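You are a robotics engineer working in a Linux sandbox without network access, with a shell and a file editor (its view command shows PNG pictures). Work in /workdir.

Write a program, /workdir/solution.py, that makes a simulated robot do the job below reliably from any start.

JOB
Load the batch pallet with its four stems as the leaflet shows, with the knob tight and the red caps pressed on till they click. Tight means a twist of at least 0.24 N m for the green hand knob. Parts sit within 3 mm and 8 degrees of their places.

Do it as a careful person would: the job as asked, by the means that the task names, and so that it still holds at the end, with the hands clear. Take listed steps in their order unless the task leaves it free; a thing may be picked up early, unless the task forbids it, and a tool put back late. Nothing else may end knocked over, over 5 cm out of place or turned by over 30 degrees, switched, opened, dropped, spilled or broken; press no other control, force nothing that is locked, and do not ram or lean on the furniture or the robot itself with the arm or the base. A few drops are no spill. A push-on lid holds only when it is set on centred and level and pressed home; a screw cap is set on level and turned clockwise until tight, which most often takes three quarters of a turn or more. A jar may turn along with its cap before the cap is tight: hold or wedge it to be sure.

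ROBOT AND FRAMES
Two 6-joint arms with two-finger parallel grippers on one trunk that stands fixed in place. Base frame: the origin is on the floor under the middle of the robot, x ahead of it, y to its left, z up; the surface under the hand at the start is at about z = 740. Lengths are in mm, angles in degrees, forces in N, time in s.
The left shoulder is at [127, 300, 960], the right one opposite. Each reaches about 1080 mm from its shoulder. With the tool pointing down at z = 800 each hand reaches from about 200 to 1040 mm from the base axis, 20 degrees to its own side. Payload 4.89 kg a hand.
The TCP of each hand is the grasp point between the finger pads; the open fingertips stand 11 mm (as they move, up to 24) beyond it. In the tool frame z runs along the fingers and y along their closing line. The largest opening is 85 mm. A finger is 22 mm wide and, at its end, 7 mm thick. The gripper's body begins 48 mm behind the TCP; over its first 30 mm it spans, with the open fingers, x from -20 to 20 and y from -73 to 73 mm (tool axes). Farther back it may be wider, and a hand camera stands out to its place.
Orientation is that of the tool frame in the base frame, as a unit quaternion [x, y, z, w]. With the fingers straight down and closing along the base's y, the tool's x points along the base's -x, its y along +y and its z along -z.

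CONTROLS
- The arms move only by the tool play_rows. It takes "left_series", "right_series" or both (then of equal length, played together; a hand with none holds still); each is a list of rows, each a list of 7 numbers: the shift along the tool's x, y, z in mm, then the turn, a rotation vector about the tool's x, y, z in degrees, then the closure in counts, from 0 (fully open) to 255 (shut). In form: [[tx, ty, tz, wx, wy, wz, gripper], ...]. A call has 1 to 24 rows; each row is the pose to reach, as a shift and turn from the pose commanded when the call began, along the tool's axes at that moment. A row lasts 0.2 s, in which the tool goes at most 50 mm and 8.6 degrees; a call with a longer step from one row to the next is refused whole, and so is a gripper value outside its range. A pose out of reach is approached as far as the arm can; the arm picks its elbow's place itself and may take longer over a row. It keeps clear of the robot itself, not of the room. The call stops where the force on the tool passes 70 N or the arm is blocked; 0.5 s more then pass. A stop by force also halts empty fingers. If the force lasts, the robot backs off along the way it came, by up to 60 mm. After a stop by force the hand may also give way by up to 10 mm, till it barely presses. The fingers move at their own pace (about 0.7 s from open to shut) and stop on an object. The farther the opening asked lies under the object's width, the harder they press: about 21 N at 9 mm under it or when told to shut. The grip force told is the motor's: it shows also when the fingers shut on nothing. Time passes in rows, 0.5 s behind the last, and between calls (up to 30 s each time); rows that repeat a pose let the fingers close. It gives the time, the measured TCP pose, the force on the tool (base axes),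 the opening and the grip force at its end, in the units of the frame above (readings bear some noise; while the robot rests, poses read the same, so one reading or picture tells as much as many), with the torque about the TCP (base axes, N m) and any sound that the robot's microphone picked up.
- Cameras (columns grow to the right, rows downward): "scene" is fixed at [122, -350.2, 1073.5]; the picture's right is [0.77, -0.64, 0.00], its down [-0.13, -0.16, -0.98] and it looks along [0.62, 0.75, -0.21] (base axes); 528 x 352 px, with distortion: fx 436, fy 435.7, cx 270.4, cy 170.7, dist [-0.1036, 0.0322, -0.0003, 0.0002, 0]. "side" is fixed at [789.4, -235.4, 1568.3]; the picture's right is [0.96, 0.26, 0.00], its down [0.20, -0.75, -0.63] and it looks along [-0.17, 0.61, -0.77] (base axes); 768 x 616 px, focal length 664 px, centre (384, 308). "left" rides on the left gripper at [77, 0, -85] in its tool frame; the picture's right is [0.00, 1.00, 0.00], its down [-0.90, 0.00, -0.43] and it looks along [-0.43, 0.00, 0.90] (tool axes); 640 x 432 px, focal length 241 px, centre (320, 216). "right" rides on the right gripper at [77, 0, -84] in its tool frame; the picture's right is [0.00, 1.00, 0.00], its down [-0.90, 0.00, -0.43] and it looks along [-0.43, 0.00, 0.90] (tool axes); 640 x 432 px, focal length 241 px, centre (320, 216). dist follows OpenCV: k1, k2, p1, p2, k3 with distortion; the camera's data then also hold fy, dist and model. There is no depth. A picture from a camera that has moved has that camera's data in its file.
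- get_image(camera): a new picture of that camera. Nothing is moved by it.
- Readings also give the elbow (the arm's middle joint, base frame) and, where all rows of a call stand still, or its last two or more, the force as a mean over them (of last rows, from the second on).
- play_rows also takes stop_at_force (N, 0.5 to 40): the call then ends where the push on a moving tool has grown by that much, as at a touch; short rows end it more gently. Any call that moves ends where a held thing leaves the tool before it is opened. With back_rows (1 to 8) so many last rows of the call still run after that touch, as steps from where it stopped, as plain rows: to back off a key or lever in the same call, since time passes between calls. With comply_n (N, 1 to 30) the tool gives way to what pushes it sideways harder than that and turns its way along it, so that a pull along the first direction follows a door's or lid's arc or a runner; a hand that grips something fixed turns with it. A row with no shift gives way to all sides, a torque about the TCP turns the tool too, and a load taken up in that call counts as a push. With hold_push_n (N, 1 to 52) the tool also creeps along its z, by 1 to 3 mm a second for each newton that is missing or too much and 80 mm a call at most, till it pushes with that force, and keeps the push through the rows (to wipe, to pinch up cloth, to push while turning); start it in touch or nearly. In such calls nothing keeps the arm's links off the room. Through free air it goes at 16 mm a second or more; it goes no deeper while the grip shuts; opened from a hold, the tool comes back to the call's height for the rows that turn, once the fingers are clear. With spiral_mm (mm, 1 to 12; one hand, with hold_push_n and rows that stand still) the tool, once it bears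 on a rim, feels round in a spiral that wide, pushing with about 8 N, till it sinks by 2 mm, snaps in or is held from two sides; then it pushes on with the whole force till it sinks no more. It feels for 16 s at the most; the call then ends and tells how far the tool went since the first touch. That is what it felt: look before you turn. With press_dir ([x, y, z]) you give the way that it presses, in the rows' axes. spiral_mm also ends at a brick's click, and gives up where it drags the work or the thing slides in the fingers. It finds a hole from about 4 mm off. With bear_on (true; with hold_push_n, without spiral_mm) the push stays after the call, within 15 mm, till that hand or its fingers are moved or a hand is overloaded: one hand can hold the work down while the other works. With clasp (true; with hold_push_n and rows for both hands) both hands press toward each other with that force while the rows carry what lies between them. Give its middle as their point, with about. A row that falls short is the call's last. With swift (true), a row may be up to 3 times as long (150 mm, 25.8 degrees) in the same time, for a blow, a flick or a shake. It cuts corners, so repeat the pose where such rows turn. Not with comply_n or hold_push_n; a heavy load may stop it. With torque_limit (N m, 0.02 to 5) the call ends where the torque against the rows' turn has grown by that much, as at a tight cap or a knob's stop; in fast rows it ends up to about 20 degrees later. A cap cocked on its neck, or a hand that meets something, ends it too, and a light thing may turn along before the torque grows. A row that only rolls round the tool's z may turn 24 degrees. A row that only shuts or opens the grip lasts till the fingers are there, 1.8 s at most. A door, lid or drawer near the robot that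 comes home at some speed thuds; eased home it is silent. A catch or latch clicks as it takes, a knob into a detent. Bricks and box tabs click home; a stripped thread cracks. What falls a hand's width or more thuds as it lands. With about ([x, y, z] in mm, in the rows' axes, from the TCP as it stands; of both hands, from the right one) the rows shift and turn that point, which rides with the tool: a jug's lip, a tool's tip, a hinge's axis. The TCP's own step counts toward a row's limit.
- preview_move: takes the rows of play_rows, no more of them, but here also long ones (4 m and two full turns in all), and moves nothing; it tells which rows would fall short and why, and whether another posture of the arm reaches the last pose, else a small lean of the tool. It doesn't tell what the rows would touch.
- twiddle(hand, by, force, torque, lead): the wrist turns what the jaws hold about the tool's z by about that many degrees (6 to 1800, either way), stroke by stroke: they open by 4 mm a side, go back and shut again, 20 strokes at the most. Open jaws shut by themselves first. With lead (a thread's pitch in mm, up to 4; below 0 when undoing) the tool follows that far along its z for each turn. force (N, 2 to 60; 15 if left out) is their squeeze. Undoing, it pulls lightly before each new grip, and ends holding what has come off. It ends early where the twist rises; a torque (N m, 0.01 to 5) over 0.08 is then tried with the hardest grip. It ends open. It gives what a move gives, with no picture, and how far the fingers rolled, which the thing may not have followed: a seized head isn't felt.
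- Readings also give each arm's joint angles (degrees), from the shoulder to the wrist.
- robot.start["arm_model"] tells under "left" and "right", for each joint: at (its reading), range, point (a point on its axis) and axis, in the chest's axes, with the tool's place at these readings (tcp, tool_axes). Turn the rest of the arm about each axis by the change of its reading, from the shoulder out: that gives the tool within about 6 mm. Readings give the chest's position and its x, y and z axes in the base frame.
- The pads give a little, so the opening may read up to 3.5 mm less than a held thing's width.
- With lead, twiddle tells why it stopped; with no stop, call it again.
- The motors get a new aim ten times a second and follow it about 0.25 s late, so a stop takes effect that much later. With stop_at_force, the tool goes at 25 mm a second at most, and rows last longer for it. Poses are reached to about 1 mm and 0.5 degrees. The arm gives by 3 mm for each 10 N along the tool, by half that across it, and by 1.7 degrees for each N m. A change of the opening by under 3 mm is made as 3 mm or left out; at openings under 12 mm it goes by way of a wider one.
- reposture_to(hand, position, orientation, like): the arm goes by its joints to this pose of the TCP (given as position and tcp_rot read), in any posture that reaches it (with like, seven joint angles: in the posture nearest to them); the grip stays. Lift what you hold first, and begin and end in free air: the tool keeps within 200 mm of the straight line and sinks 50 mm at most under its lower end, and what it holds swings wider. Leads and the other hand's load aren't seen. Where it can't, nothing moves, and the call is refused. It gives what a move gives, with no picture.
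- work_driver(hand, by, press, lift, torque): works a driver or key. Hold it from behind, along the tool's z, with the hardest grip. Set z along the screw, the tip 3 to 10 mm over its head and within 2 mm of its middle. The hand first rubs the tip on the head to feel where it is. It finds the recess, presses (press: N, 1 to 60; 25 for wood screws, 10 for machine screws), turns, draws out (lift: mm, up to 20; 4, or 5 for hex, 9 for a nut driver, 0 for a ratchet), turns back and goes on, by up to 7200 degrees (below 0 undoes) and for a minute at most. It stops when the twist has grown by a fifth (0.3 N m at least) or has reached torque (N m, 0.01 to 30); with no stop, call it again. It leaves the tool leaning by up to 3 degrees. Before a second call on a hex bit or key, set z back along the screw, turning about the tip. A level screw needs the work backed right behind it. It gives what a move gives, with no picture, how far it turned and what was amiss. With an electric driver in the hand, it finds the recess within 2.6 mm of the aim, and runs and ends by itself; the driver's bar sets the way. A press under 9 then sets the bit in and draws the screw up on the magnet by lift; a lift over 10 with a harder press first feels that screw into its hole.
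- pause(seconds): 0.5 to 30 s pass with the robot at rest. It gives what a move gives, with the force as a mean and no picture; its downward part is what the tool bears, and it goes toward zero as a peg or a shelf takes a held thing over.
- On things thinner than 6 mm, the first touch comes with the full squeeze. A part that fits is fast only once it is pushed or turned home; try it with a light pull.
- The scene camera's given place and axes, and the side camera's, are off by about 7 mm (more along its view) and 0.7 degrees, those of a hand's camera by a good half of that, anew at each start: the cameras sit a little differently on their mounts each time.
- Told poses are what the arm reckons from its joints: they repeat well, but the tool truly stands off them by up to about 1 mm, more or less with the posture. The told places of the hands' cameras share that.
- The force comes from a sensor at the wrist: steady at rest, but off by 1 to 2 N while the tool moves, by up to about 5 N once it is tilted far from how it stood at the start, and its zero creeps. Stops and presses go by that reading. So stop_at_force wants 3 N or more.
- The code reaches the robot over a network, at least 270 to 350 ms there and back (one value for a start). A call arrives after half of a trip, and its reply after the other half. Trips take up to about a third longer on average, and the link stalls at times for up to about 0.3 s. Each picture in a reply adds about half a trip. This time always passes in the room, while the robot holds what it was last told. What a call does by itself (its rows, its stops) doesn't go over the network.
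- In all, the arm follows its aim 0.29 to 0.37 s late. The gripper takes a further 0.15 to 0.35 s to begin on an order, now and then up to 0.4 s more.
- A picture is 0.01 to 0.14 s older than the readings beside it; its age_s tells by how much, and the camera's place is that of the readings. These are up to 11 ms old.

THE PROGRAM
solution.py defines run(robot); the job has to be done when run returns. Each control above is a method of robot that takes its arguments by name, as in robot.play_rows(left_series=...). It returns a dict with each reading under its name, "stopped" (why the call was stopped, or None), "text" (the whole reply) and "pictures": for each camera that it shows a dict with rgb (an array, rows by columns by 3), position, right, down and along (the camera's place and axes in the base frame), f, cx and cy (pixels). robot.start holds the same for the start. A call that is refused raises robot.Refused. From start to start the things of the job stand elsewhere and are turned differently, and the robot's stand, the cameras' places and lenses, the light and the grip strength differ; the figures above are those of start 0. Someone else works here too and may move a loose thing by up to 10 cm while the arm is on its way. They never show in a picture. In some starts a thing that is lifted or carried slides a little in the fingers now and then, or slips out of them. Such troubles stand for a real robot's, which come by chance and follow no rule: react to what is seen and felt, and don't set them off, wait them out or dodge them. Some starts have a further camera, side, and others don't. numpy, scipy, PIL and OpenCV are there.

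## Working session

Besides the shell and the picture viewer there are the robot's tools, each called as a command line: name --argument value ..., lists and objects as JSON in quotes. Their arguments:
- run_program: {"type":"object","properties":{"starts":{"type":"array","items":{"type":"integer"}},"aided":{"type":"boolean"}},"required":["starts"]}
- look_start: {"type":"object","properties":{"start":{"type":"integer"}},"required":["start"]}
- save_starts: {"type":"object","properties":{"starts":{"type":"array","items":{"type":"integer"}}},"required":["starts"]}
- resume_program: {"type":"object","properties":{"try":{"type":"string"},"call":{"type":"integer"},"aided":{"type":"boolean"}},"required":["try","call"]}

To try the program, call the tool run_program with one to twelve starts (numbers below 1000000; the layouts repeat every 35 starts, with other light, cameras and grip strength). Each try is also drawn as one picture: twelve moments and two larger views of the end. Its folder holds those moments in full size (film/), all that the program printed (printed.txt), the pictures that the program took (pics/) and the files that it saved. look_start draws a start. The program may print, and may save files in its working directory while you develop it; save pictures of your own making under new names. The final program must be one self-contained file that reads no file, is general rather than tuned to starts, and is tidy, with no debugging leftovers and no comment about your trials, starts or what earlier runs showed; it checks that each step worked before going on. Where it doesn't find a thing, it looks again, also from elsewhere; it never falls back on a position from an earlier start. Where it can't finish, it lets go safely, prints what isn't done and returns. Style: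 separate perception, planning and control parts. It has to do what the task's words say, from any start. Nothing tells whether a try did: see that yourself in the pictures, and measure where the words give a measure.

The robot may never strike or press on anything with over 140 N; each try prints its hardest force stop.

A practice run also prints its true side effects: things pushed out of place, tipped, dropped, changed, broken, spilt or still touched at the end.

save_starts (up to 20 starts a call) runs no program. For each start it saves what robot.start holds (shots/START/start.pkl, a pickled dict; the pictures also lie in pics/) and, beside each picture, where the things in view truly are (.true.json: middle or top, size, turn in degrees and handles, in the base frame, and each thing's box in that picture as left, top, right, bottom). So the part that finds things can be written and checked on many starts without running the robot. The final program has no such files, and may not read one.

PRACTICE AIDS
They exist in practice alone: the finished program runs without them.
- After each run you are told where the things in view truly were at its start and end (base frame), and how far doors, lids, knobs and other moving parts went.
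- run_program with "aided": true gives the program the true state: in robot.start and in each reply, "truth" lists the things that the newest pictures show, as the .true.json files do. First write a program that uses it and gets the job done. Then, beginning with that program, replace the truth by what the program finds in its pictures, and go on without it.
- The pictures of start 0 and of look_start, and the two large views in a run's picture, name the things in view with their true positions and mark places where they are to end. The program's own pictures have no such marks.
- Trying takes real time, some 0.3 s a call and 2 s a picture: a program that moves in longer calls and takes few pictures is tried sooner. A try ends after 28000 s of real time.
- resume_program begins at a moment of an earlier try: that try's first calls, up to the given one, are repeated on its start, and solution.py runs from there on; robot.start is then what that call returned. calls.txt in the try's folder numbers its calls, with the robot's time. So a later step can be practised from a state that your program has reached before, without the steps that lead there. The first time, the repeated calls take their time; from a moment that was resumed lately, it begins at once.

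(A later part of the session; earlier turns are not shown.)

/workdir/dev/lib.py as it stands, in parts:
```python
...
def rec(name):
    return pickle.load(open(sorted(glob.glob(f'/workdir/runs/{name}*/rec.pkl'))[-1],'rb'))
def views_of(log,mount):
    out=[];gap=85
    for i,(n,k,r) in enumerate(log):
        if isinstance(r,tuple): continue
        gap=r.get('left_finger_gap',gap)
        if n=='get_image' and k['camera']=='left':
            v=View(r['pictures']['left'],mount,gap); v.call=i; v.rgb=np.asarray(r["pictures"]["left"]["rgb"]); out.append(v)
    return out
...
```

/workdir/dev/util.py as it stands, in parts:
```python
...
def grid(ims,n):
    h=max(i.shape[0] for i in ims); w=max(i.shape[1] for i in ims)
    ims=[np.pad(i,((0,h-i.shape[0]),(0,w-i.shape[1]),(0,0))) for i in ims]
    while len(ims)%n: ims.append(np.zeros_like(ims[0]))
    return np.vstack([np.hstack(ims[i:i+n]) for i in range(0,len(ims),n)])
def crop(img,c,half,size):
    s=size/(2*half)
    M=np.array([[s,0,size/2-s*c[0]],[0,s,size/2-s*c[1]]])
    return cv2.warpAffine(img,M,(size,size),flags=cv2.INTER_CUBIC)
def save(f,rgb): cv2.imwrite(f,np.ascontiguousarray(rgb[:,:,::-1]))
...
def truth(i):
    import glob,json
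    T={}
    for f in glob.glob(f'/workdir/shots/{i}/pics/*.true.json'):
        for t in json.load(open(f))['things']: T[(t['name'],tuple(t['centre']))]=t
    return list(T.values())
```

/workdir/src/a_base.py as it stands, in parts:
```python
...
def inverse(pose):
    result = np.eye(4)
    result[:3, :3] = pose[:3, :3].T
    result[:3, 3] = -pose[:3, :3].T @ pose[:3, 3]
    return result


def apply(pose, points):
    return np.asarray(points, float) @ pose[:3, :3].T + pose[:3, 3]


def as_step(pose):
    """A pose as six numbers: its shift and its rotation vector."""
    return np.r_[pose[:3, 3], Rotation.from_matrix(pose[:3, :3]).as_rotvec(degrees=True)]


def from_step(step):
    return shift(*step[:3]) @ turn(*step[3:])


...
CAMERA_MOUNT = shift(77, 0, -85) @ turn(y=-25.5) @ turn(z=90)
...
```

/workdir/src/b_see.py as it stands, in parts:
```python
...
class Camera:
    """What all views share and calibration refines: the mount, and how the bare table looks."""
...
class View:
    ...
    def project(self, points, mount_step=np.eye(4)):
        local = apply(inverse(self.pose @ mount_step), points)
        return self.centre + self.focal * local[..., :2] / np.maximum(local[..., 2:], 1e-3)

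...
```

```bash
cd /workdir; grep -v -E "identify|short|grip|sits nest|assembly" runs/017_start24/log.txt | sed -n '84,190p' | cut -c1-150
```

```text
[227] peck [0.80 0.00 0.00] [0.99 -0.01 10.1] [-0.2, 0.0, 1.1] None
[230] peck [-0.80 0.00 0.00] [-0.91 0.19 0.23] [-0.1, 0.3, 1.5] None
[233]    sits stem 0.89/95 [0.40 0.33 0.32 -0.31 0.15 -179.4] 0.68 0.57
[233] pick disc [709.8 603.2 750.1] [14.7 [0.00 -0.00]] 47 True
[236]    part disc 0.88/267 [-0.29 0.12 0.00 0.00 0.00 -0.57]
[240]    in hand 0.88/289 [-0.00 -0.54 -0.10] [-0.06 0.00 -0.34]
[240] insert disc [-3.5 [0.03 0.54]]
[242]    in hand 0.88/290 [0.00 0.19 -0.08] [0.02 -0.04 -0.20]
[245]    in hand 0.88/290 [0.00 -0.03 -0.07] [0.00 0.02 -0.00]
[248] peck [0.00 0.00 0.00] [0.14 0.06 0.78] [0.2, 0.3, 1.0] None
[251]    sits disc 0.87/246 [0.01 -0.06 0.70 0.23 -0.06 -50.2] 0.71 0.23
[251] pick washer [734.3 691.0 744.1] [15.1 [0.00 -0.00]] 41 True
[254]    part washer 0.99/89 [-0.05 0.01 0.00 0.00 0.00 -0.04]
[258]    in hand 0.92/89 [-0.00 -0.87 0.01] [-0.14 -0.14 -0.01]
[258] insert washer [-3.4 [0.05 0.87]]
[260]    in hand 0.82/89 [-0.00 -0.53 -0.07] [0.00 0.02 -0.16]
[263]    in hand 0.85/89 [0.00 0.08 -0.09] [0.01 -0.02 0.09]
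[266] peck [0.00 0.00 0.00] [0.45 0.10 0.43] [0.2, 0.5, 1.1] None
[269]    sits washer 0.85/67 [0.54 -0.03 0.23 0.15 -0.32 -50.2] 0.57 0.34
[269] pick knob [490.3 569.6 751.6] [15.0 [0.00 -0.00]] 49 True
[272]    part knob 0.88/133 [-0.26 0.23 0.00 0.00 0.00 -0.06]
[276]    in hand 0.96/137 [0.00 -0.11 0.01] [-0.04 -0.03 0.01]
[276] insert knob [11.6 [-0.02 0.10]]
[278]    in hand 0.96/136 [0.00 0.11 -0.00] [-0.03 -0.01 0.06]
[281]    in hand 0.95/136 [-0.00 -0.22 0.01] [-0.02 0.02 -0.05]
[283] peck [0.00 0.00 0.00] [-0.18 -0.31 8.2] [-0.1, 0.0, 0.1] None
[284] twiddle None 720.0 [0.22 -0.33 7.6] [11.7 [0.22 0.14]] 47.5
[288] twiddle None 720.0 [-0.18 -0.43 6.0] [-0.11 [-0.92 0.12]] 47.1
[292] twiddle None 720.0 [0.06 -0.34 4.0] [-0.23 [-0.92 -0.34]] 47.1
[296] twiddle the twist at the wrist rose to the torque asked for 97.0 [-0.25 -0.63 4.0] [-66.6 [0.07 -0.32]] 46.7
[300] trial twist stopped in row 3 (left hand): the torque grew by the amount asked; the commanded pose is now the measured one [-0.07, 0.04, -0.44]
[303]    sits knob 0.90/133 [-0.72 0.40 1.50 -0.02 -0.10 -34.9] 1.72 0.10
[303] pick cap [690.5 359.3 748.7] [15.0 [0.00 -0.00]] 34 True
[306]    part cap 0.98/57 [0.01 0.08 0.00 0.00 0.00 -0.00]
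[310]    in hand 0.98/43 [-0.00 0.01 0.00] [0.31 0.01 -0.06]
[310] insert cap [31.0 [0.00 -0.01]]
[313]    sits stem 0.96/94 [0.02 -0.06 0.03 0.24 0.03 0.11] 0.23 0.24
[313]    in hand 1.00/43 [-0.00 -0.11 -0.00] [0.09 0.00 -0.15]
[315] peck [0.00 0.00 0.00] [-0.04 -0.02 0.72] [0.2, 0.2, 1.4] None
[316] press 23.0 None snap [595.3 442.2 862.2] [-4.7, -0.7, 21.8]
[324]    sits stem 0.96/130 [0.52 -0.54 -0.37 -0.17 -0.11 -0.27] 0.71 0.27
[324]    sits stem 0.82/197 [-0.14 -0.24 -0.36 -0.20 0.28 -0.61] 0.38 0.61
[324]    sits stem 0.87/246 [0.35 0.12 -0.05 0.19 -0.48 -0.60] 0.05 0.60
[324]    sits stem 0.90/216 [0.22 0.22 -0.22 0.14 -0.19 180.0] 0.38 0.15
[324]    sits disc 0.91/444 [0.01 -0.07 0.00 -0.05 -0.42 -50.2] 0.06 0.41
[324]    sits washer 0.00/0 [0.54 -0.03 0.00 0.00 0.00 -50.2] 0.54 0.00
[324]    sits knob 0.87/317 [-0.25 0.10 0.15 -0.09 -0.14 -34.9] 0.33 0.16
[324]    sits cap 0.97/75 [-0.40 0.31 -0.05 0.19 -0.02 -15.0] 0.50 0.19
[330]    in hand 1.00/45 [-0.00 -0.50 0.00] [-0.10 0.01 -0.05]
[331] press 23.0 None None [595.2 441.8 862.9] [-4.8, -0.4, 21.8]
[332] press 30.0 None None [595.3 441.9 862.8] [-4.6, -1.9, 29.0]
[340]    sits stem 0.97/128 [0.38 -0.61 -0.19 -0.14 0.31 -0.92] 0.81 0.92
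[340]    sits stem 0.84/201 [-0.08 -0.16 -0.11 -0.23 0.23 -0.68] 0.14 0.68
[340]    sits stem 0.86/248 [0.18 -0.03 0.18 0.13 -0.46 -0.68] 0.26 0.68
[340]    sits stem 0.91/217 [0.24 0.20 -0.31 -0.21 0.32 -179.9] 0.46 0.24
[340]    sits disc 0.91/439 [0.01 -0.12 0.06 -0.14 -0.44 -50.2] 0.10 0.45
[340]    sits washer 0.00/0 [0.54 -0.03 0.00 0.00 0.00 -50.2] 0.54 0.00
[340]    sits knob 0.86/318 [-0.30 0.02 0.12 -0.47 0.01 -34.9] 0.32 0.46
[340]    sits cap 0.99/75 [-0.29 0.20 0.11 0.17 -0.11 -14.6] 0.37 0.20
[346]    in hand 0.98/45 [0.00 -0.28 0.00] [0.15 -0.01 -0.03]
[347] press 23.0 None None [595.1 442.0 862.2] [-5.1, -0.9, 22.0]
[348] press 30.0 None None [595.3 442.0 862.1] [-7.0, -1.7, 31.4]
[356]    sits stem 0.97/131 [0.45 -0.53 -0.04 -0.04 0.18 -0.48] 0.77 0.48
[356]    sits stem 0.81/205 [-0.14 -0.13 -0.11 -0.21 0.30 -1.07] 0.13 1.07
[356]    sits stem 0.85/247 [0.16 0.06 -0.11 0.12 -0.43 -0.88] 0.18 0.88
[356]    sits stem 0.91/214 [0.21 0.21 -0.35 -0.06 0.14 -179.7] 0.45 0.28
[356]    sits disc 0.89/449 [0.03 -0.15 0.13 0.02 -0.32 -50.2] 0.18 0.31
[356]    sits washer 0.00/0 [0.54 -0.03 0.00 0.00 0.00 -50.2] 0.54 0.00
[356]    sits knob 0.87/318 [-0.25 -0.01 0.22 -0.42 -0.14 -35.0] 0.34 0.44
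[356]    sits cap 0.96/74 [-0.33 0.16 0.14 0.04 0.03 -14.8] 0.38 0.05
[362]    in hand 0.96/45 [0.00 -0.69 0.01] [-0.00 0.01 -0.04]
[363] press 23.0 None None [595.6 441.9 862.4] [-4.4, -1.1, 22.0]
[364] press 30.0 None None [595.6 442.0 862.1] [-4.3, -2.2, 31.4]
[372]    sits stem 0.96/130 [0.43 -0.61 -0.03 -0.17 0.23 0.04] 0.77 0.29
[372]    sits stem 0.79/200 [-0.03 -0.13 -0.44 -0.13 0.28 -0.97] 0.47 0.97
[372]    sits stem 0.85/243 [0.09 0.12 -0.25 0.04 -0.38 -1.45] 0.33 1.45
[372]    sits stem 0.92/211 [0.21 0.18 -0.47 -0.04 0.24 -180.0] 0.53 0.15
[372]    sits disc 0.89/446 [0.03 -0.15 0.11 0.00 -0.48 -50.2] 0.16 0.47
[372]    sits washer 0.00/0 [0.54 -0.03 0.00 0.00 0.00 -50.2] 0.54 0.00
[372]    sits knob 0.87/318 [-0.27 0.01 0.22 -0.31 -0.03 -35.0] 0.35 0.31
[372]    sits cap 0.97/75 [-0.29 0.28 0.30 0.26 -0.16 -15.1] 0.50 0.30
[378]    in hand 1.00/45 [0.00 -0.26 -0.00] [-0.08 -0.01 -0.04]
[379] press 23.0 None None [595.1 441.6 862.6] [-5.9, -0.8, 24.1]
[380] press 30.0 None None [595.2 441.8 862.7] [-7.8, -1.5, 31.7]
[388]    sits stem 0.96/130 [0.50 -0.58 -0.46 -0.15 0.09 -0.53] 0.87 0.53
[388]    sits stem 0.80/203 [-0.14 -0.11 -0.06 -0.21 0.26 -0.50] 0.08 0.50
[388]    sits stem 0.86/243 [0.09 0.01 -0.03 0.16 -0.42 -1.13] 0.23 1.13
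[388]    sits stem 0.93/215 [0.16 0.22 -0.23 -0.32 0.21 -180.0] 0.40 0.24
[388]    sits disc 0.90/442 [0.06 -0.15 0.11 -0.00 -0.54 -50.2] 0.16 0.52
[388]    sits washer 0.00/0 [0.54 -0.03 0.00 0.00 0.00 -50.2] 0.54 0.00
[388]    sits knob 0.86/318 [-0.21 -0.01 0.11 -0.23 -0.12 -35.0] 0.25 0.26
[388]    sits cap 0.95/74 [-0.40 0.27 0.17 0.00 -0.18 -15.0] 0.54 0.18
[394]    in hand 0.98/45 [-0.00 -0.53 -0.00] [0.02 -0.02 -0.04]
[395] press 23.0 None None [595.7 441.5 862.9] [-4.8, -0.5, 22.3]
[396] press 30.0 None None [595.6 441.7 862.7] [-4.4, -2.1, 31.0]
[404]    sits stem 0.98/128 [0.41 -0.51 -0.27 -0.06 0.24 -0.45] 0.79 0.45
[404]    sits stem 0.78/201 [-0.10 -0.07 -0.36 -0.10 0.32 -0.62] 0.39 0.62
[404]    sits stem 0.87/243 [0.04 0.03 -0.19 0.13 -0.40 -1.17] 0.32 1.17
[404]    sits stem 0.91/214 [0.35 0.20 -0.37 0.18 -0.22 179.9] 0.58 0.18
[404]    sits disc 0.91/441 [0.05 -0.19 0.10 -0.00 -0.49 -50.2] 0.18 0.47
[404]    sits washer 0.00/0 [0.54 -0.03 0.00 0.00 0.00 -50.2] 0.54 0.00
[404]    sits knob 0.86/318 [-0.22 -0.03 0.13 -0.25 -0.14 -35.0] 0.27 0.28
[404]    sits cap 0.96/74 [-0.29 0.18 0.12 0.09 -0.11 -15.0] 0.37 0.14
[410]    in hand 0.97/39 [-0.00 -0.59 0.01] [0.13 0.00 -0.02]
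[411] press 23.0 None None [594.6 441.3 863.0] [-4.7, -0.2, 21.7]
[412] press 30.0 None None [594.8 441.3 862.8] [-6.7, -0.7, 29.2]
[420]    sits stem 0.97/130 [0.37 -0.64 0.04 -0.14 0.25 -0.67] 0.77 0.67
```

```bash
cd /workdir; cat > /tmp/v.py <<'E'
exec(open('/workdir/dev/lib.py').read())
log=rec('017_start24')
for i in (315,316,317,318):
    n,k,r=log[i]; print(i,n,[np.round(x,1).tolist() for x in k.get('left_series',[])[-1:]],r['left_position'],r['left_ft_force'],r['left_finger_gap'],r['stopped'])
print([t['size'] for t in truth(24) if 'stem' in t['name']][:8])
cam=Camera(); cam.mount=CAMERA_MOUNT@from_step([0.51,-2.0,-5.1,0.26,0.18,-0.13]); V={v.call:v for v in views_of(log,cam)}
ims=[]
for c in (111,131,146,163,184):
    v=V[c]; p=apply(v.tool,(0,0,103)); ims.append(crop(v.rgb,v.project(p),45,400))
save('/workdir/dev/a.png',grid(ims,3))
# execution error statistics: commanded pose accumulated from rows
cmd=None; E=[]
for i,(n,k,r) in enumerate(log[:320]):
    if n=='play_rows' and 'left_series' in k:
        if r['stopped'] or 'hold_push_n' in k: cmd=None
        elif cmd is not None: cmd=cmd@from_step(np.array(k['left_series'][-1][:6]))
    if n=='twiddle': cmd=None
    if n=='get_image':
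        if cmd is None: cmd=V[i].tool
        else: E.append(as_step(inverse(cmd)@V[i].tool))
E=np.array(E); print(len(E),E.std(0).round(2),E.mean(0).round(2))
E
python3 /tmp/v.py
```

```text
315 play_rows [[-0.0, 0.0, 19.0, -0.0, -0.0, 0.0, 255.0]] [594.6, 441.5, 863.5] [0.2, 0.2, 1.4] 16.7 stopped in row 14 (left hand): the force on the tool changed by as much as was asked; the commanded pose now lies on the row's line, as far along as the tool got
316 play_rows [[0.0, 0.0, 0.0, 0.0, 0.0, 0.0, 255.0]] [595.3, 441.5, 862.3] [-4.7, -0.7, 21.8] 16.7 None
317 play_rows [[0.0, 0.0, 0.0, 0.0, 0.0, 0.0, 177.0]] [595.3, 441.7, 861.3] [0.0, 0.8, 0.6] 25.8 None
318 play_rows [[0.0, -0.0, -58.0, 0.0, 0.0, -0.0, 177.0]] [594.1, 442.0, 910.9] [0.2, 0.4, -0.2] 25.8 None
[[40.0, 24.0, 22.0], [30.0, 15.0, 80.0], [40.0, 24.0, 22.0], [30.0, 15.0, 80.0], [40.0, 24.0, 22.0], [30.0, 15.0, 80.0], [40.0, 24.0, 22.0], [30.0, 15.0, 80.0]]
62 [0.61 0.56 0.49 0.17 0.18 0.21] [-0.06 -0.03  0.04  0.02  0.02  0.03]
```

View /workdir/dev/a.png

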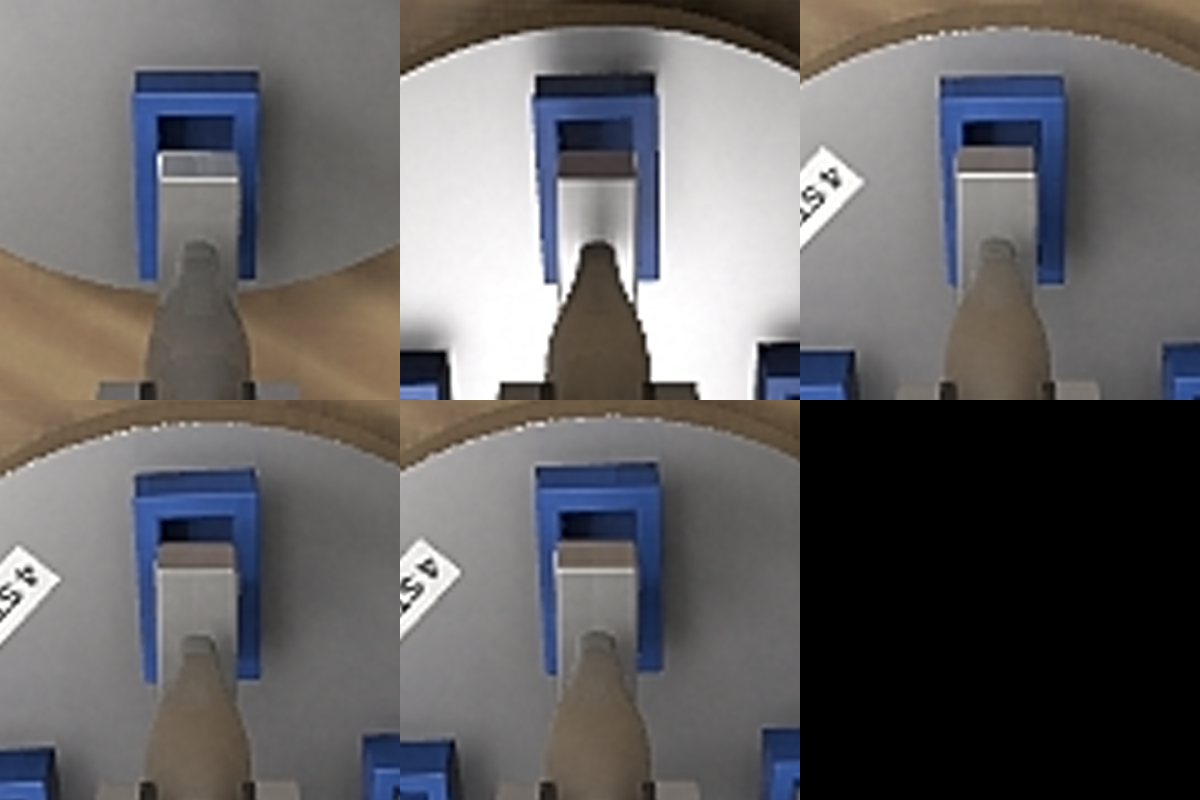

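```bash
cd /workdir && ls && cat build.sh && wc -l src/* dev/* && cat src/a_base.py
```

```text
__pycache__
build.sh
dev
pics
runs
shots
solution.py
src
start0
#!/bin/bash
# usage: build.sh job.py [resume_try resume_call]
cd /workdir
cat src/a_base.py src/b_see.py src/b2_find.py src/b3_track.py src/c_plan.py src/d_control.py $1 > solution.py
if [ -n "$2" ]; then echo "RESUME=('$2',$3)" >> solution.py; else echo "RESUME=None" >> solution.py; fi
cat dev/harness.py >> solution.py
python3 -m py_compile solution.py
     358 src/a_base.py
     243 src/b2_find.py
     105 src/b3_track.py
     260 src/b_see.py
     319 src/c_plan.py
     110 src/d_control.py
     403 src/e_job.py
    4497 dev/a.png
    8286 dev/b.png
    9822 dev/c.png
      23 dev/colours.py
      13 dev/dims1.py
      22 dev/dims2.py
      30 dev/dims3.py
      61 dev/eng0.py
      42 dev/harness.py
      19 dev/j_exp.py
      10 dev/j_hand.py
      65 dev/j_mech.py
     109 dev/j_mech2.py
      10 dev/j_post.py
      15 dev/j_post2.py
      29 dev/j_survey.py
   13633 dev/l1.png
   12924 dev/l2.png
   11749 dev/l3.png
      26 dev/lib.py
    6601 dev/m1.png
      11 dev/montage.py
      18 dev/par0.pkl
       8 dev/post_check.py
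      29 dev/t_find.py
      10 dev/t_find2.py
      10 dev/t_floor.py
      30 dev/t_plan.py
      28 dev/util.py
   69928 total
"""Load the batch pallet as its leaflet shows.

The left hand does the work and finds everything with its own camera. Lengths are in mm, angles
in degrees and forces in N. A pose is a 4 x 4 matrix, in the robot's base frame unless said
otherwise. The file has five parts: geometry, perception, planning, control and the job itself.
"""
from collections import Counter
from dataclasses import dataclass, replace
from functools import cached_property, lru_cache
from itertools import combinations, product

import cv2
import numpy as np
from scipy.spatial.transform import Rotation

# =================================================================================================
# Geometry: poses, and the shapes of the parts and of the hand
# =================================================================================================

UP = np.array([0.0, 0.0, 1.0])


def shift(x=0.0, y=0.0, z=0.0):
    pose = np.eye(4)
    pose[:3, 3] = x, y, z
    return pose


def turn(x=0.0, y=0.0, z=0.0):
    """The pose that turns by a rotation vector."""
    pose = np.eye(4)
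    pose[:3, :3] = cv2.Rodrigues(np.radians([x, y, z]))[0]
    return pose


def inverse(pose):
    result = np.eye(4)
    result[:3, :3] = pose[:3, :3].T
    result[:3, 3] = -pose[:3, :3].T @ pose[:3, 3]
    return result


def apply(pose, points):
    return np.asarray(points, float) @ pose[:3, :3].T + pose[:3, 3]


def as_step(pose):
    """A pose as six numbers: its shift and its rotation vector."""
    return np.r_[pose[:3, 3], Rotation.from_matrix(pose[:3, :3]).as_rotvec(degrees=True)]


def from_step(step):
    return shift(*step[:3]) @ turn(*step[3:])


def placed(x, y, z, yaw=0.0):
    return shift(x, y, z) @ turn(z=yaw)


def turned_about(point, rotation):
    return shift(*point) @ rotation @ shift(*-np.asarray(point))


def bearing(vector):
    return np.degrees(np.arctan2(vector[1], vector[0]))


def heading(angle):
    return np.array([np.cos(np.radians(angle)), np.sin(np.radians(angle)), 0.0])


def wrapped(angle, period=360.0):
    return (angle + period / 2) % period - period / 2


def tilt_of(pose):
    return np.degrees(np.arccos(np.clip(pose[2, 2], -1, 1)))


def apart(a, b):
    """The level distance between two points."""
    return float(np.hypot(a[0] - b[0], a[1] - b[1]))


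def spaced(a, b, spacing):
    """Values or points from a to b, both included, at most so far apart."""
    return np.linspace(a, b, int(np.ceil(np.linalg.norm(np.subtract(b, a)) / spacing)) + 1)


def segment(a, b, spacing, trim=0.0):
    """Points along a straight edge, and their tangents."""
    a, b = np.asarray(a, float), np.asarray(b, float)
    length = np.linalg.norm(b - a)
    count = max(1, round((length - 2 * trim) / spacing))
    along = trim + (np.arange(count) + 0.5) / count * (length - 2 * trim)
    tangent = (b - a) / length
    return a + along[:, None] * tangent, np.tile(tangent, (count, 1))


def ring(radius, z, spacing):
    """Points round a level circle, and their tangents."""
    count = 4 * max(3, round(np.pi / 2 * radius / spacing))
    angle = np.arange(count) * 2 * np.pi / count
    cos, sin, zero = np.cos(angle), np.sin(angle), np.zeros(count)
    return np.c_[radius * cos, radius * sin, zero + z], np.c_[-sin, cos, zero]


class Block:
    """A box on its own z axis. A hollow one is cut out of the solids and shows only its mouth."""

    def __init__(self, length, width, bottom, top, pose=np.eye(4), hollow=False):
        self.half = np.array([length, width]) / 2
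        self.bottom, self.top, self.pose, self.hollow = bottom, top, pose, hollow

    def depth(self, points):
        x, y, z = np.moveaxis(points, -1, 0)
        return np.minimum(np.minimum(self.half[0] - abs(x), self.half[1] - abs(y)),
                          np.minimum(z - self.bottom, np.inf if self.hollow else self.top - z))

    def skin(self, spacing):
        corners = self.half * [(1, 1), (-1, 1), (-1, -1), (1, -1)]
        for z in spaced(self.bottom, self.top, spacing):
            for a, b in zip(corners, np.roll(corners, 1, axis=0)):
                yield spaced((*a, z), (*b, z), spacing)

    def edges(self, eye, spacing):
        corners = self.half * [(1, 1), (-1, 1), (-1, -1), (1, -1)]
        for a, b in zip(corners, np.roll(corners, 1, axis=0)):
            yield segment((*a, self.top), (*b, self.top), spacing, 1.0)
            if not self.hollow:
                yield segment((*a, self.bottom), (*b, self.bottom), spacing, 1.0)
                yield segment((*a, self.bottom), (*a, self.top), spacing, 1.0)


class Lathe:
    """A turned body, given by (radius, z) pairs from the bottom up; rims are its sharp rings."""

    def __init__(self, profile, rims=None, pose=np.eye(4), hollow=False):
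        self.profile = np.array(profile, float)
        self.rims = range(len(profile)) if rims is None else rims
        self.pose, self.hollow = pose, hollow

    def depth(self, points):
        x, y, z = np.moveaxis(points, -1, 0)
        radii, heights = self.profile.T
        return np.minimum(np.interp(z, heights, radii) - np.hypot(x, y),
                          np.minimum(z - heights[0], np.inf if self.hollow else heights[-1] - z))

    def skin(self, spacing):
        radii, heights = self.profile.T
        for z in spaced(heights[0], heights[-1], spacing):
            yield ring(np.interp(z, heights, radii), z, spacing)[0]
        for radius in np.arange(radii[-1] - 2 * spacing, 0, -2 * spacing):
            yield ring(radius, heights[-1], 2 * spacing)[0]

    def edges(self, eye, spacing):
        if self.hollow:
            yield ring(*self.profile[-1], spacing)
            return
        for index in self.rims:
            yield ring(*self.profile[index], spacing)
        reach, side = max(np.hypot(*eye[:2]), 1e-6), bearing(eye)
        for (r0, z0), (r1, z1) in zip(self.profile, self.profile[1:]):
            grazing = (r0 + (r1 - r0) * (eye[2] - z0) / (z1 - z0)) / reach
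            if abs(grazing) < 0.95 and z1 - z0 > 2.5:
                for sign in (1, -1):
                    out = heading(side + sign * np.degrees(np.arccos(grazing)))
                    yield segment(r0 * out + z0 * UP, r1 * out + z1 * UP, spacing, 0.3)


class Shape:
    """A body made of pieces. A part's frame has its origin under its middle and z upward."""

    RAY = np.r_[np.arange(0.5, 6, 0.75), np.arange(6, 30, 2.0), np.arange(30, 450, 4.0)]

    def __init__(self, *pieces):
        self.pieces = pieces
        self.solids = [apply(piece.pose, np.vstack(list(piece.skin(4.0))))
                       for piece in pieces if not piece.hollow]
        self.skin = np.vstack(self.solids)
        self.middle = (self.skin.min(axis=0) + self.skin.max(axis=0)) / 2
        self.radius = np.linalg.norm(self.skin - self.middle, axis=1).max() + 2

    def depth(self, points):
        """How deep the points lie in the body; below zero outside."""
        solid = np.full(points.shape[:-1], -np.inf)
        for piece in self.pieces:
            depth = piece.depth(apply(inverse(piece.pose), points))
            solid = np.minimum(solid, -depth) if piece.hollow else np.maximum(solid, depth)
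        return solid

    def hides(self, points, eye, slack=0.12):
        """Tells which of the points the body hides from the eye."""
        length = np.linalg.norm(eye - points, axis=1)
        toward = (eye - points) / length[:, None]
        closest = np.einsum("ij,ij->i", self.middle - points, toward)
        miss = np.sum((self.middle - points) ** 2, axis=1) - closest ** 2
        near = (miss[:, None] + (self.RAY - closest[:, None]) ** 2 < self.radius ** 2)
        ray, step = np.nonzero(near & (self.RAY < length[:, None]))
        hidden = np.zeros(len(points), bool)
        hidden[ray[self.depth(points[ray] + self.RAY[step, None] * toward[ray]) > slack]] = True
        return hidden

    def edges(self, eye, spacing):
        """The edge points that can be seen from the eye, and their tangents."""
        points, tangents = [], []
        for piece in self.pieces:
            for spots, ways in piece.edges(apply(inverse(piece.pose), eye), spacing):
                points.append(apply(piece.pose, spots))
                tangents.append(ways @ piece.pose[:3, :3].T)
        points, tangents = np.vstack(points), np.vstack(tangents)
        seen = ~self.hides(points, eye)
        return points[seen], tangents[seen]


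def fingertip(gap):
    """How far the fingertips stand beyond the TCP at this opening."""
    return np.sqrt(57.5 ** 2 - (gap / 2 - 5.5) ** 2) - 33.0


def link(a, b, width, thickness):
    """A bar of the finger linkage between two (y, z) joints."""
    length = np.hypot(b[0] - a[0], b[1] - a[1])
    pose = shift(0, *a) @ turn(x=-np.degrees(np.arctan2(b[0] - a[0], b[1] - a[1])))
    return Block(width, thickness, -thickness / 2, length + thickness / 2, pose)


@lru_cache(maxsize=None)
def hand_shape(gap):
    """The fingers, their linkage and the palm in the tool frame, at an opening in whole mm."""
    half, tip = gap / 2, fingertip(gap)
    elbow = np.array([55.2, -63.5]) + gap / 85 * np.array([6.9, -23.8])
    pieces = [Block(40, 84, -102, -66), Block(34, 56, -66, -50)]
    for side in (1, -1):
        mirror = np.array([side, 1])
        knuckle = mirror * (half + 25.7, tip - 51)
        pieces += [Block(22, 7.5, tip - 38, tip, shift(y=side * (half + 3.75))),
                   Block(16, 5, tip - 38, tip - 11, shift(y=side * (half + 10))),
                   link(mirror * (half + 8, tip - 30), knuckle, 27, 11),
                   link(mirror * (13.2, -77.5), mirror * (half + 7.7, tip - 44.5), 39, 12),
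                   link(knuckle, mirror * elbow, 30, 12),
                   link(mirror * elbow, mirror * (30.6, -83.5), 30, 12)]
    return Shape(*pieces)


FINGERS_DOWN = turn(y=180)
PAD_HALF_WIDTH = 11.0
CAMERA_MOUNT = shift(77, 0, -85) @ turn(y=-25.5) @ turn(z=90)
HAND_BODY = Shape(Lathe([(40, -245), (40, -100)]), Block(20, 34, -122, -82, shift(x=-44)),
                  Block(34, 34, -32, 6, CAMERA_MOUNT), Block(40, 16, -125, -100, shift(x=55)))


@dataclass(frozen=True, eq=False)
class Grip:
    """A stretch of a part's axis that the pads can hold; floor is the lowest they may reach."""
    width: float
    low: float
    high: float
    sides: tuple = tuple(range(0, 360, 15))  # turns of the closing line from the part's y axis
    floor: float = 1.0


@dataclass(frozen=True, eq=False)
class Kind:
    """A kind of part. Its first grip is the one by which it goes onto the pallet."""
    name: str
    colour: str
    shape: Shape
    grips: tuple = ()
    tumbles: tuple = ()  # the turns from upright into the other ways in which it can rest
    oblong: bool = False


PALLET_TOP, PALLET_RADIUS, POST_TOP = 22.0, 85.0, 79.0
POCKETS = [turn(z=90 * k) @ shift(55, 0, PALLET_TOP) for k in range(4)]
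PEG_HOLE = turn(z=-45) @ shift(68, 0, PALLET_TOP)
ON_SIDE, ON_END, ON_HEAD = turn(x=90), turn(y=90), turn(y=180)

PALLET = Kind("pallet", "grey", Shape(
    Lathe([(PALLET_RADIUS, 0), (PALLET_RADIUS, PALLET_TOP)], rims=[1]),
    *[Block(40.5, 24.5, -8, 0, pocket, hollow=True) for pocket in POCKETS],
    Lathe([(4.0, -14), (4.0, 0)], pose=PEG_HOLE, hollow=True),
    Lathe([(3.85, PALLET_TOP), (3.85, POST_TOP - 0.8)], rims=[1])))
NEST = Kind("nest", "blue", Shape(
    Block(39.7, 23.7, 0.3, 21.7), Block(30.7, 14.7, 12, 21.7, hollow=True)),
    (Grip(24, 10.5, 21.7, (0, 180), floor=10), Grip(40, 8, 21.7, (90, 270))),
    (ON_SIDE, ON_END, ON_HEAD), oblong=True)
STEM = Kind("stem", "grey", Shape(
    Block(29.4, 13.3, 0.2, 12.8),
    Lathe([(3.05, 12.8), (4, 25), (5.85, 35), (7.3, 45), (7.55, 53), (6.4, 60), (4.5, 68)], rims=[]),
    Lathe([(6.0, 68), (5.6, 78.8), (4.8, 80)], rims=[0, 2])),
    (Grip(12, 66.5, 79), Grip(29.5, 2, 12.8, (90, 270)), Grip(13.3, 2, 12.8, (0, 180))),
    (turn(x=89), turn(y=97.7)), oblong=True)
DISC = Kind("disc", "black", Shape(
    Lathe([(43.8, 0.5), (43.8, 5.8)]), Lathe([(15, 5.8), (15, 19.8)], rims=[1]),
    Lathe([(4.3, -1), (4.3, 19.8)], hollow=True)),
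    (Grip(30, 8, 19.8, floor=7.5),))
WASHER = Kind("washer", "yellow", Shape(
    Lathe([(11.85, 0.4), (11.85, 7.7)]), Lathe([(4.5, -1), (4.5, 7.7)], hollow=True),
    Lathe([(4.5, -4), (4.5, -0.4)], pose=ON_HEAD, hollow=True)),
    (Grip(24, 1.5, 7.7),), (ON_END,))
KNOB = Kind("knob", "green", Shape(
    Lathe([(10, 0), (10, 6.4)], rims=[0]), Lathe([(15.9, 6.4), (15.9, 18.5), (13.5, 22.2)]),
    Lathe([(4.3, -12), (4.3, 0)], pose=ON_HEAD, hollow=True)),
    (Grip(32, 8, 18.5),), (ON_END, ON_HEAD))
CAP = Kind("cap", "red", Shape(
    Lathe([(8.5, 0.6), (8.5, 15.5), (7.1, 17)], rims=[0, 1]),
    Lathe([(6.2, -12), (6.2, -0.6)], pose=ON_HEAD, hollow=True)),
    (Grip(17, 4, 15.5),), (ON_END, ON_HEAD))
PEG = Kind("peg", "yellow", Shape(
    Lathe([(3.7, 0.8), (3.7, 15)], rims=[0]), Lathe([(8.9, 15), (8.9, 35.3)])),
    (Grip(18, 21, 35.3),), (ON_END, ON_HEAD))


@dataclass(eq=False)
class Thing:
    """A part, or the pallet, and where it is."""
    kind: Kind
    pose: np.ndarray

    @property
    def shape(self):
        return self.kind.shape

    @property
    def middle(self):
        return apply(self.pose, self.shape.middle)

    @property
    def yaw(self):
        return bearing(self.pose[:3, 0])


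def resting(kind, rotation, point):
    """The pose of a part that is turned so and rests at the height of the point, centred over it."""
    x, y, _ = apply(rotation, kind.shape.middle)
    return shift(*np.subtract(point, (x, y, apply(rotation, kind.shape.skin)[:, 2].min()))) @ rotation


@dataclass(eq=False)
class Seat:
    """A part's place in the pallet's frame, and the part once it is there."""
    kind: Kind
    pose: np.ndarray
    way_in: float  # how far the part sinks from where it first meets its seat
    base: "Seat" = None  # the seat whose part it goes into or onto
    part: Thing = None
    done: bool = False  # whether the part is fastened, if need be, and was seen to sit right


def leaflet_seats():
    """The seats in the order of the leaflet's steps."""
    nests = [Seat(NEST, pocket @ shift(z=-8), 8) for pocket in POCKETS]
    stems = [Seat(STEM, nest.pose @ shift(z=11.7), 10.3, nest) for nest in nests]
    clamp = [Seat(DISC, shift(z=38.3), POST_TOP - 38.3), Seat(WASHER, shift(z=58.3), POST_TOP - 58.3),
             Seat(KNOB, shift(z=66.3), POST_TOP - 66.3)]
    caps = [Seat(CAP, stem.pose @ shift(z=68), 12, stem) for stem in stems]
    return nests + stems + clamp + caps + [Seat(PEG, PEG_HOLE @ shift(z=-14.3), 14.3)]
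```

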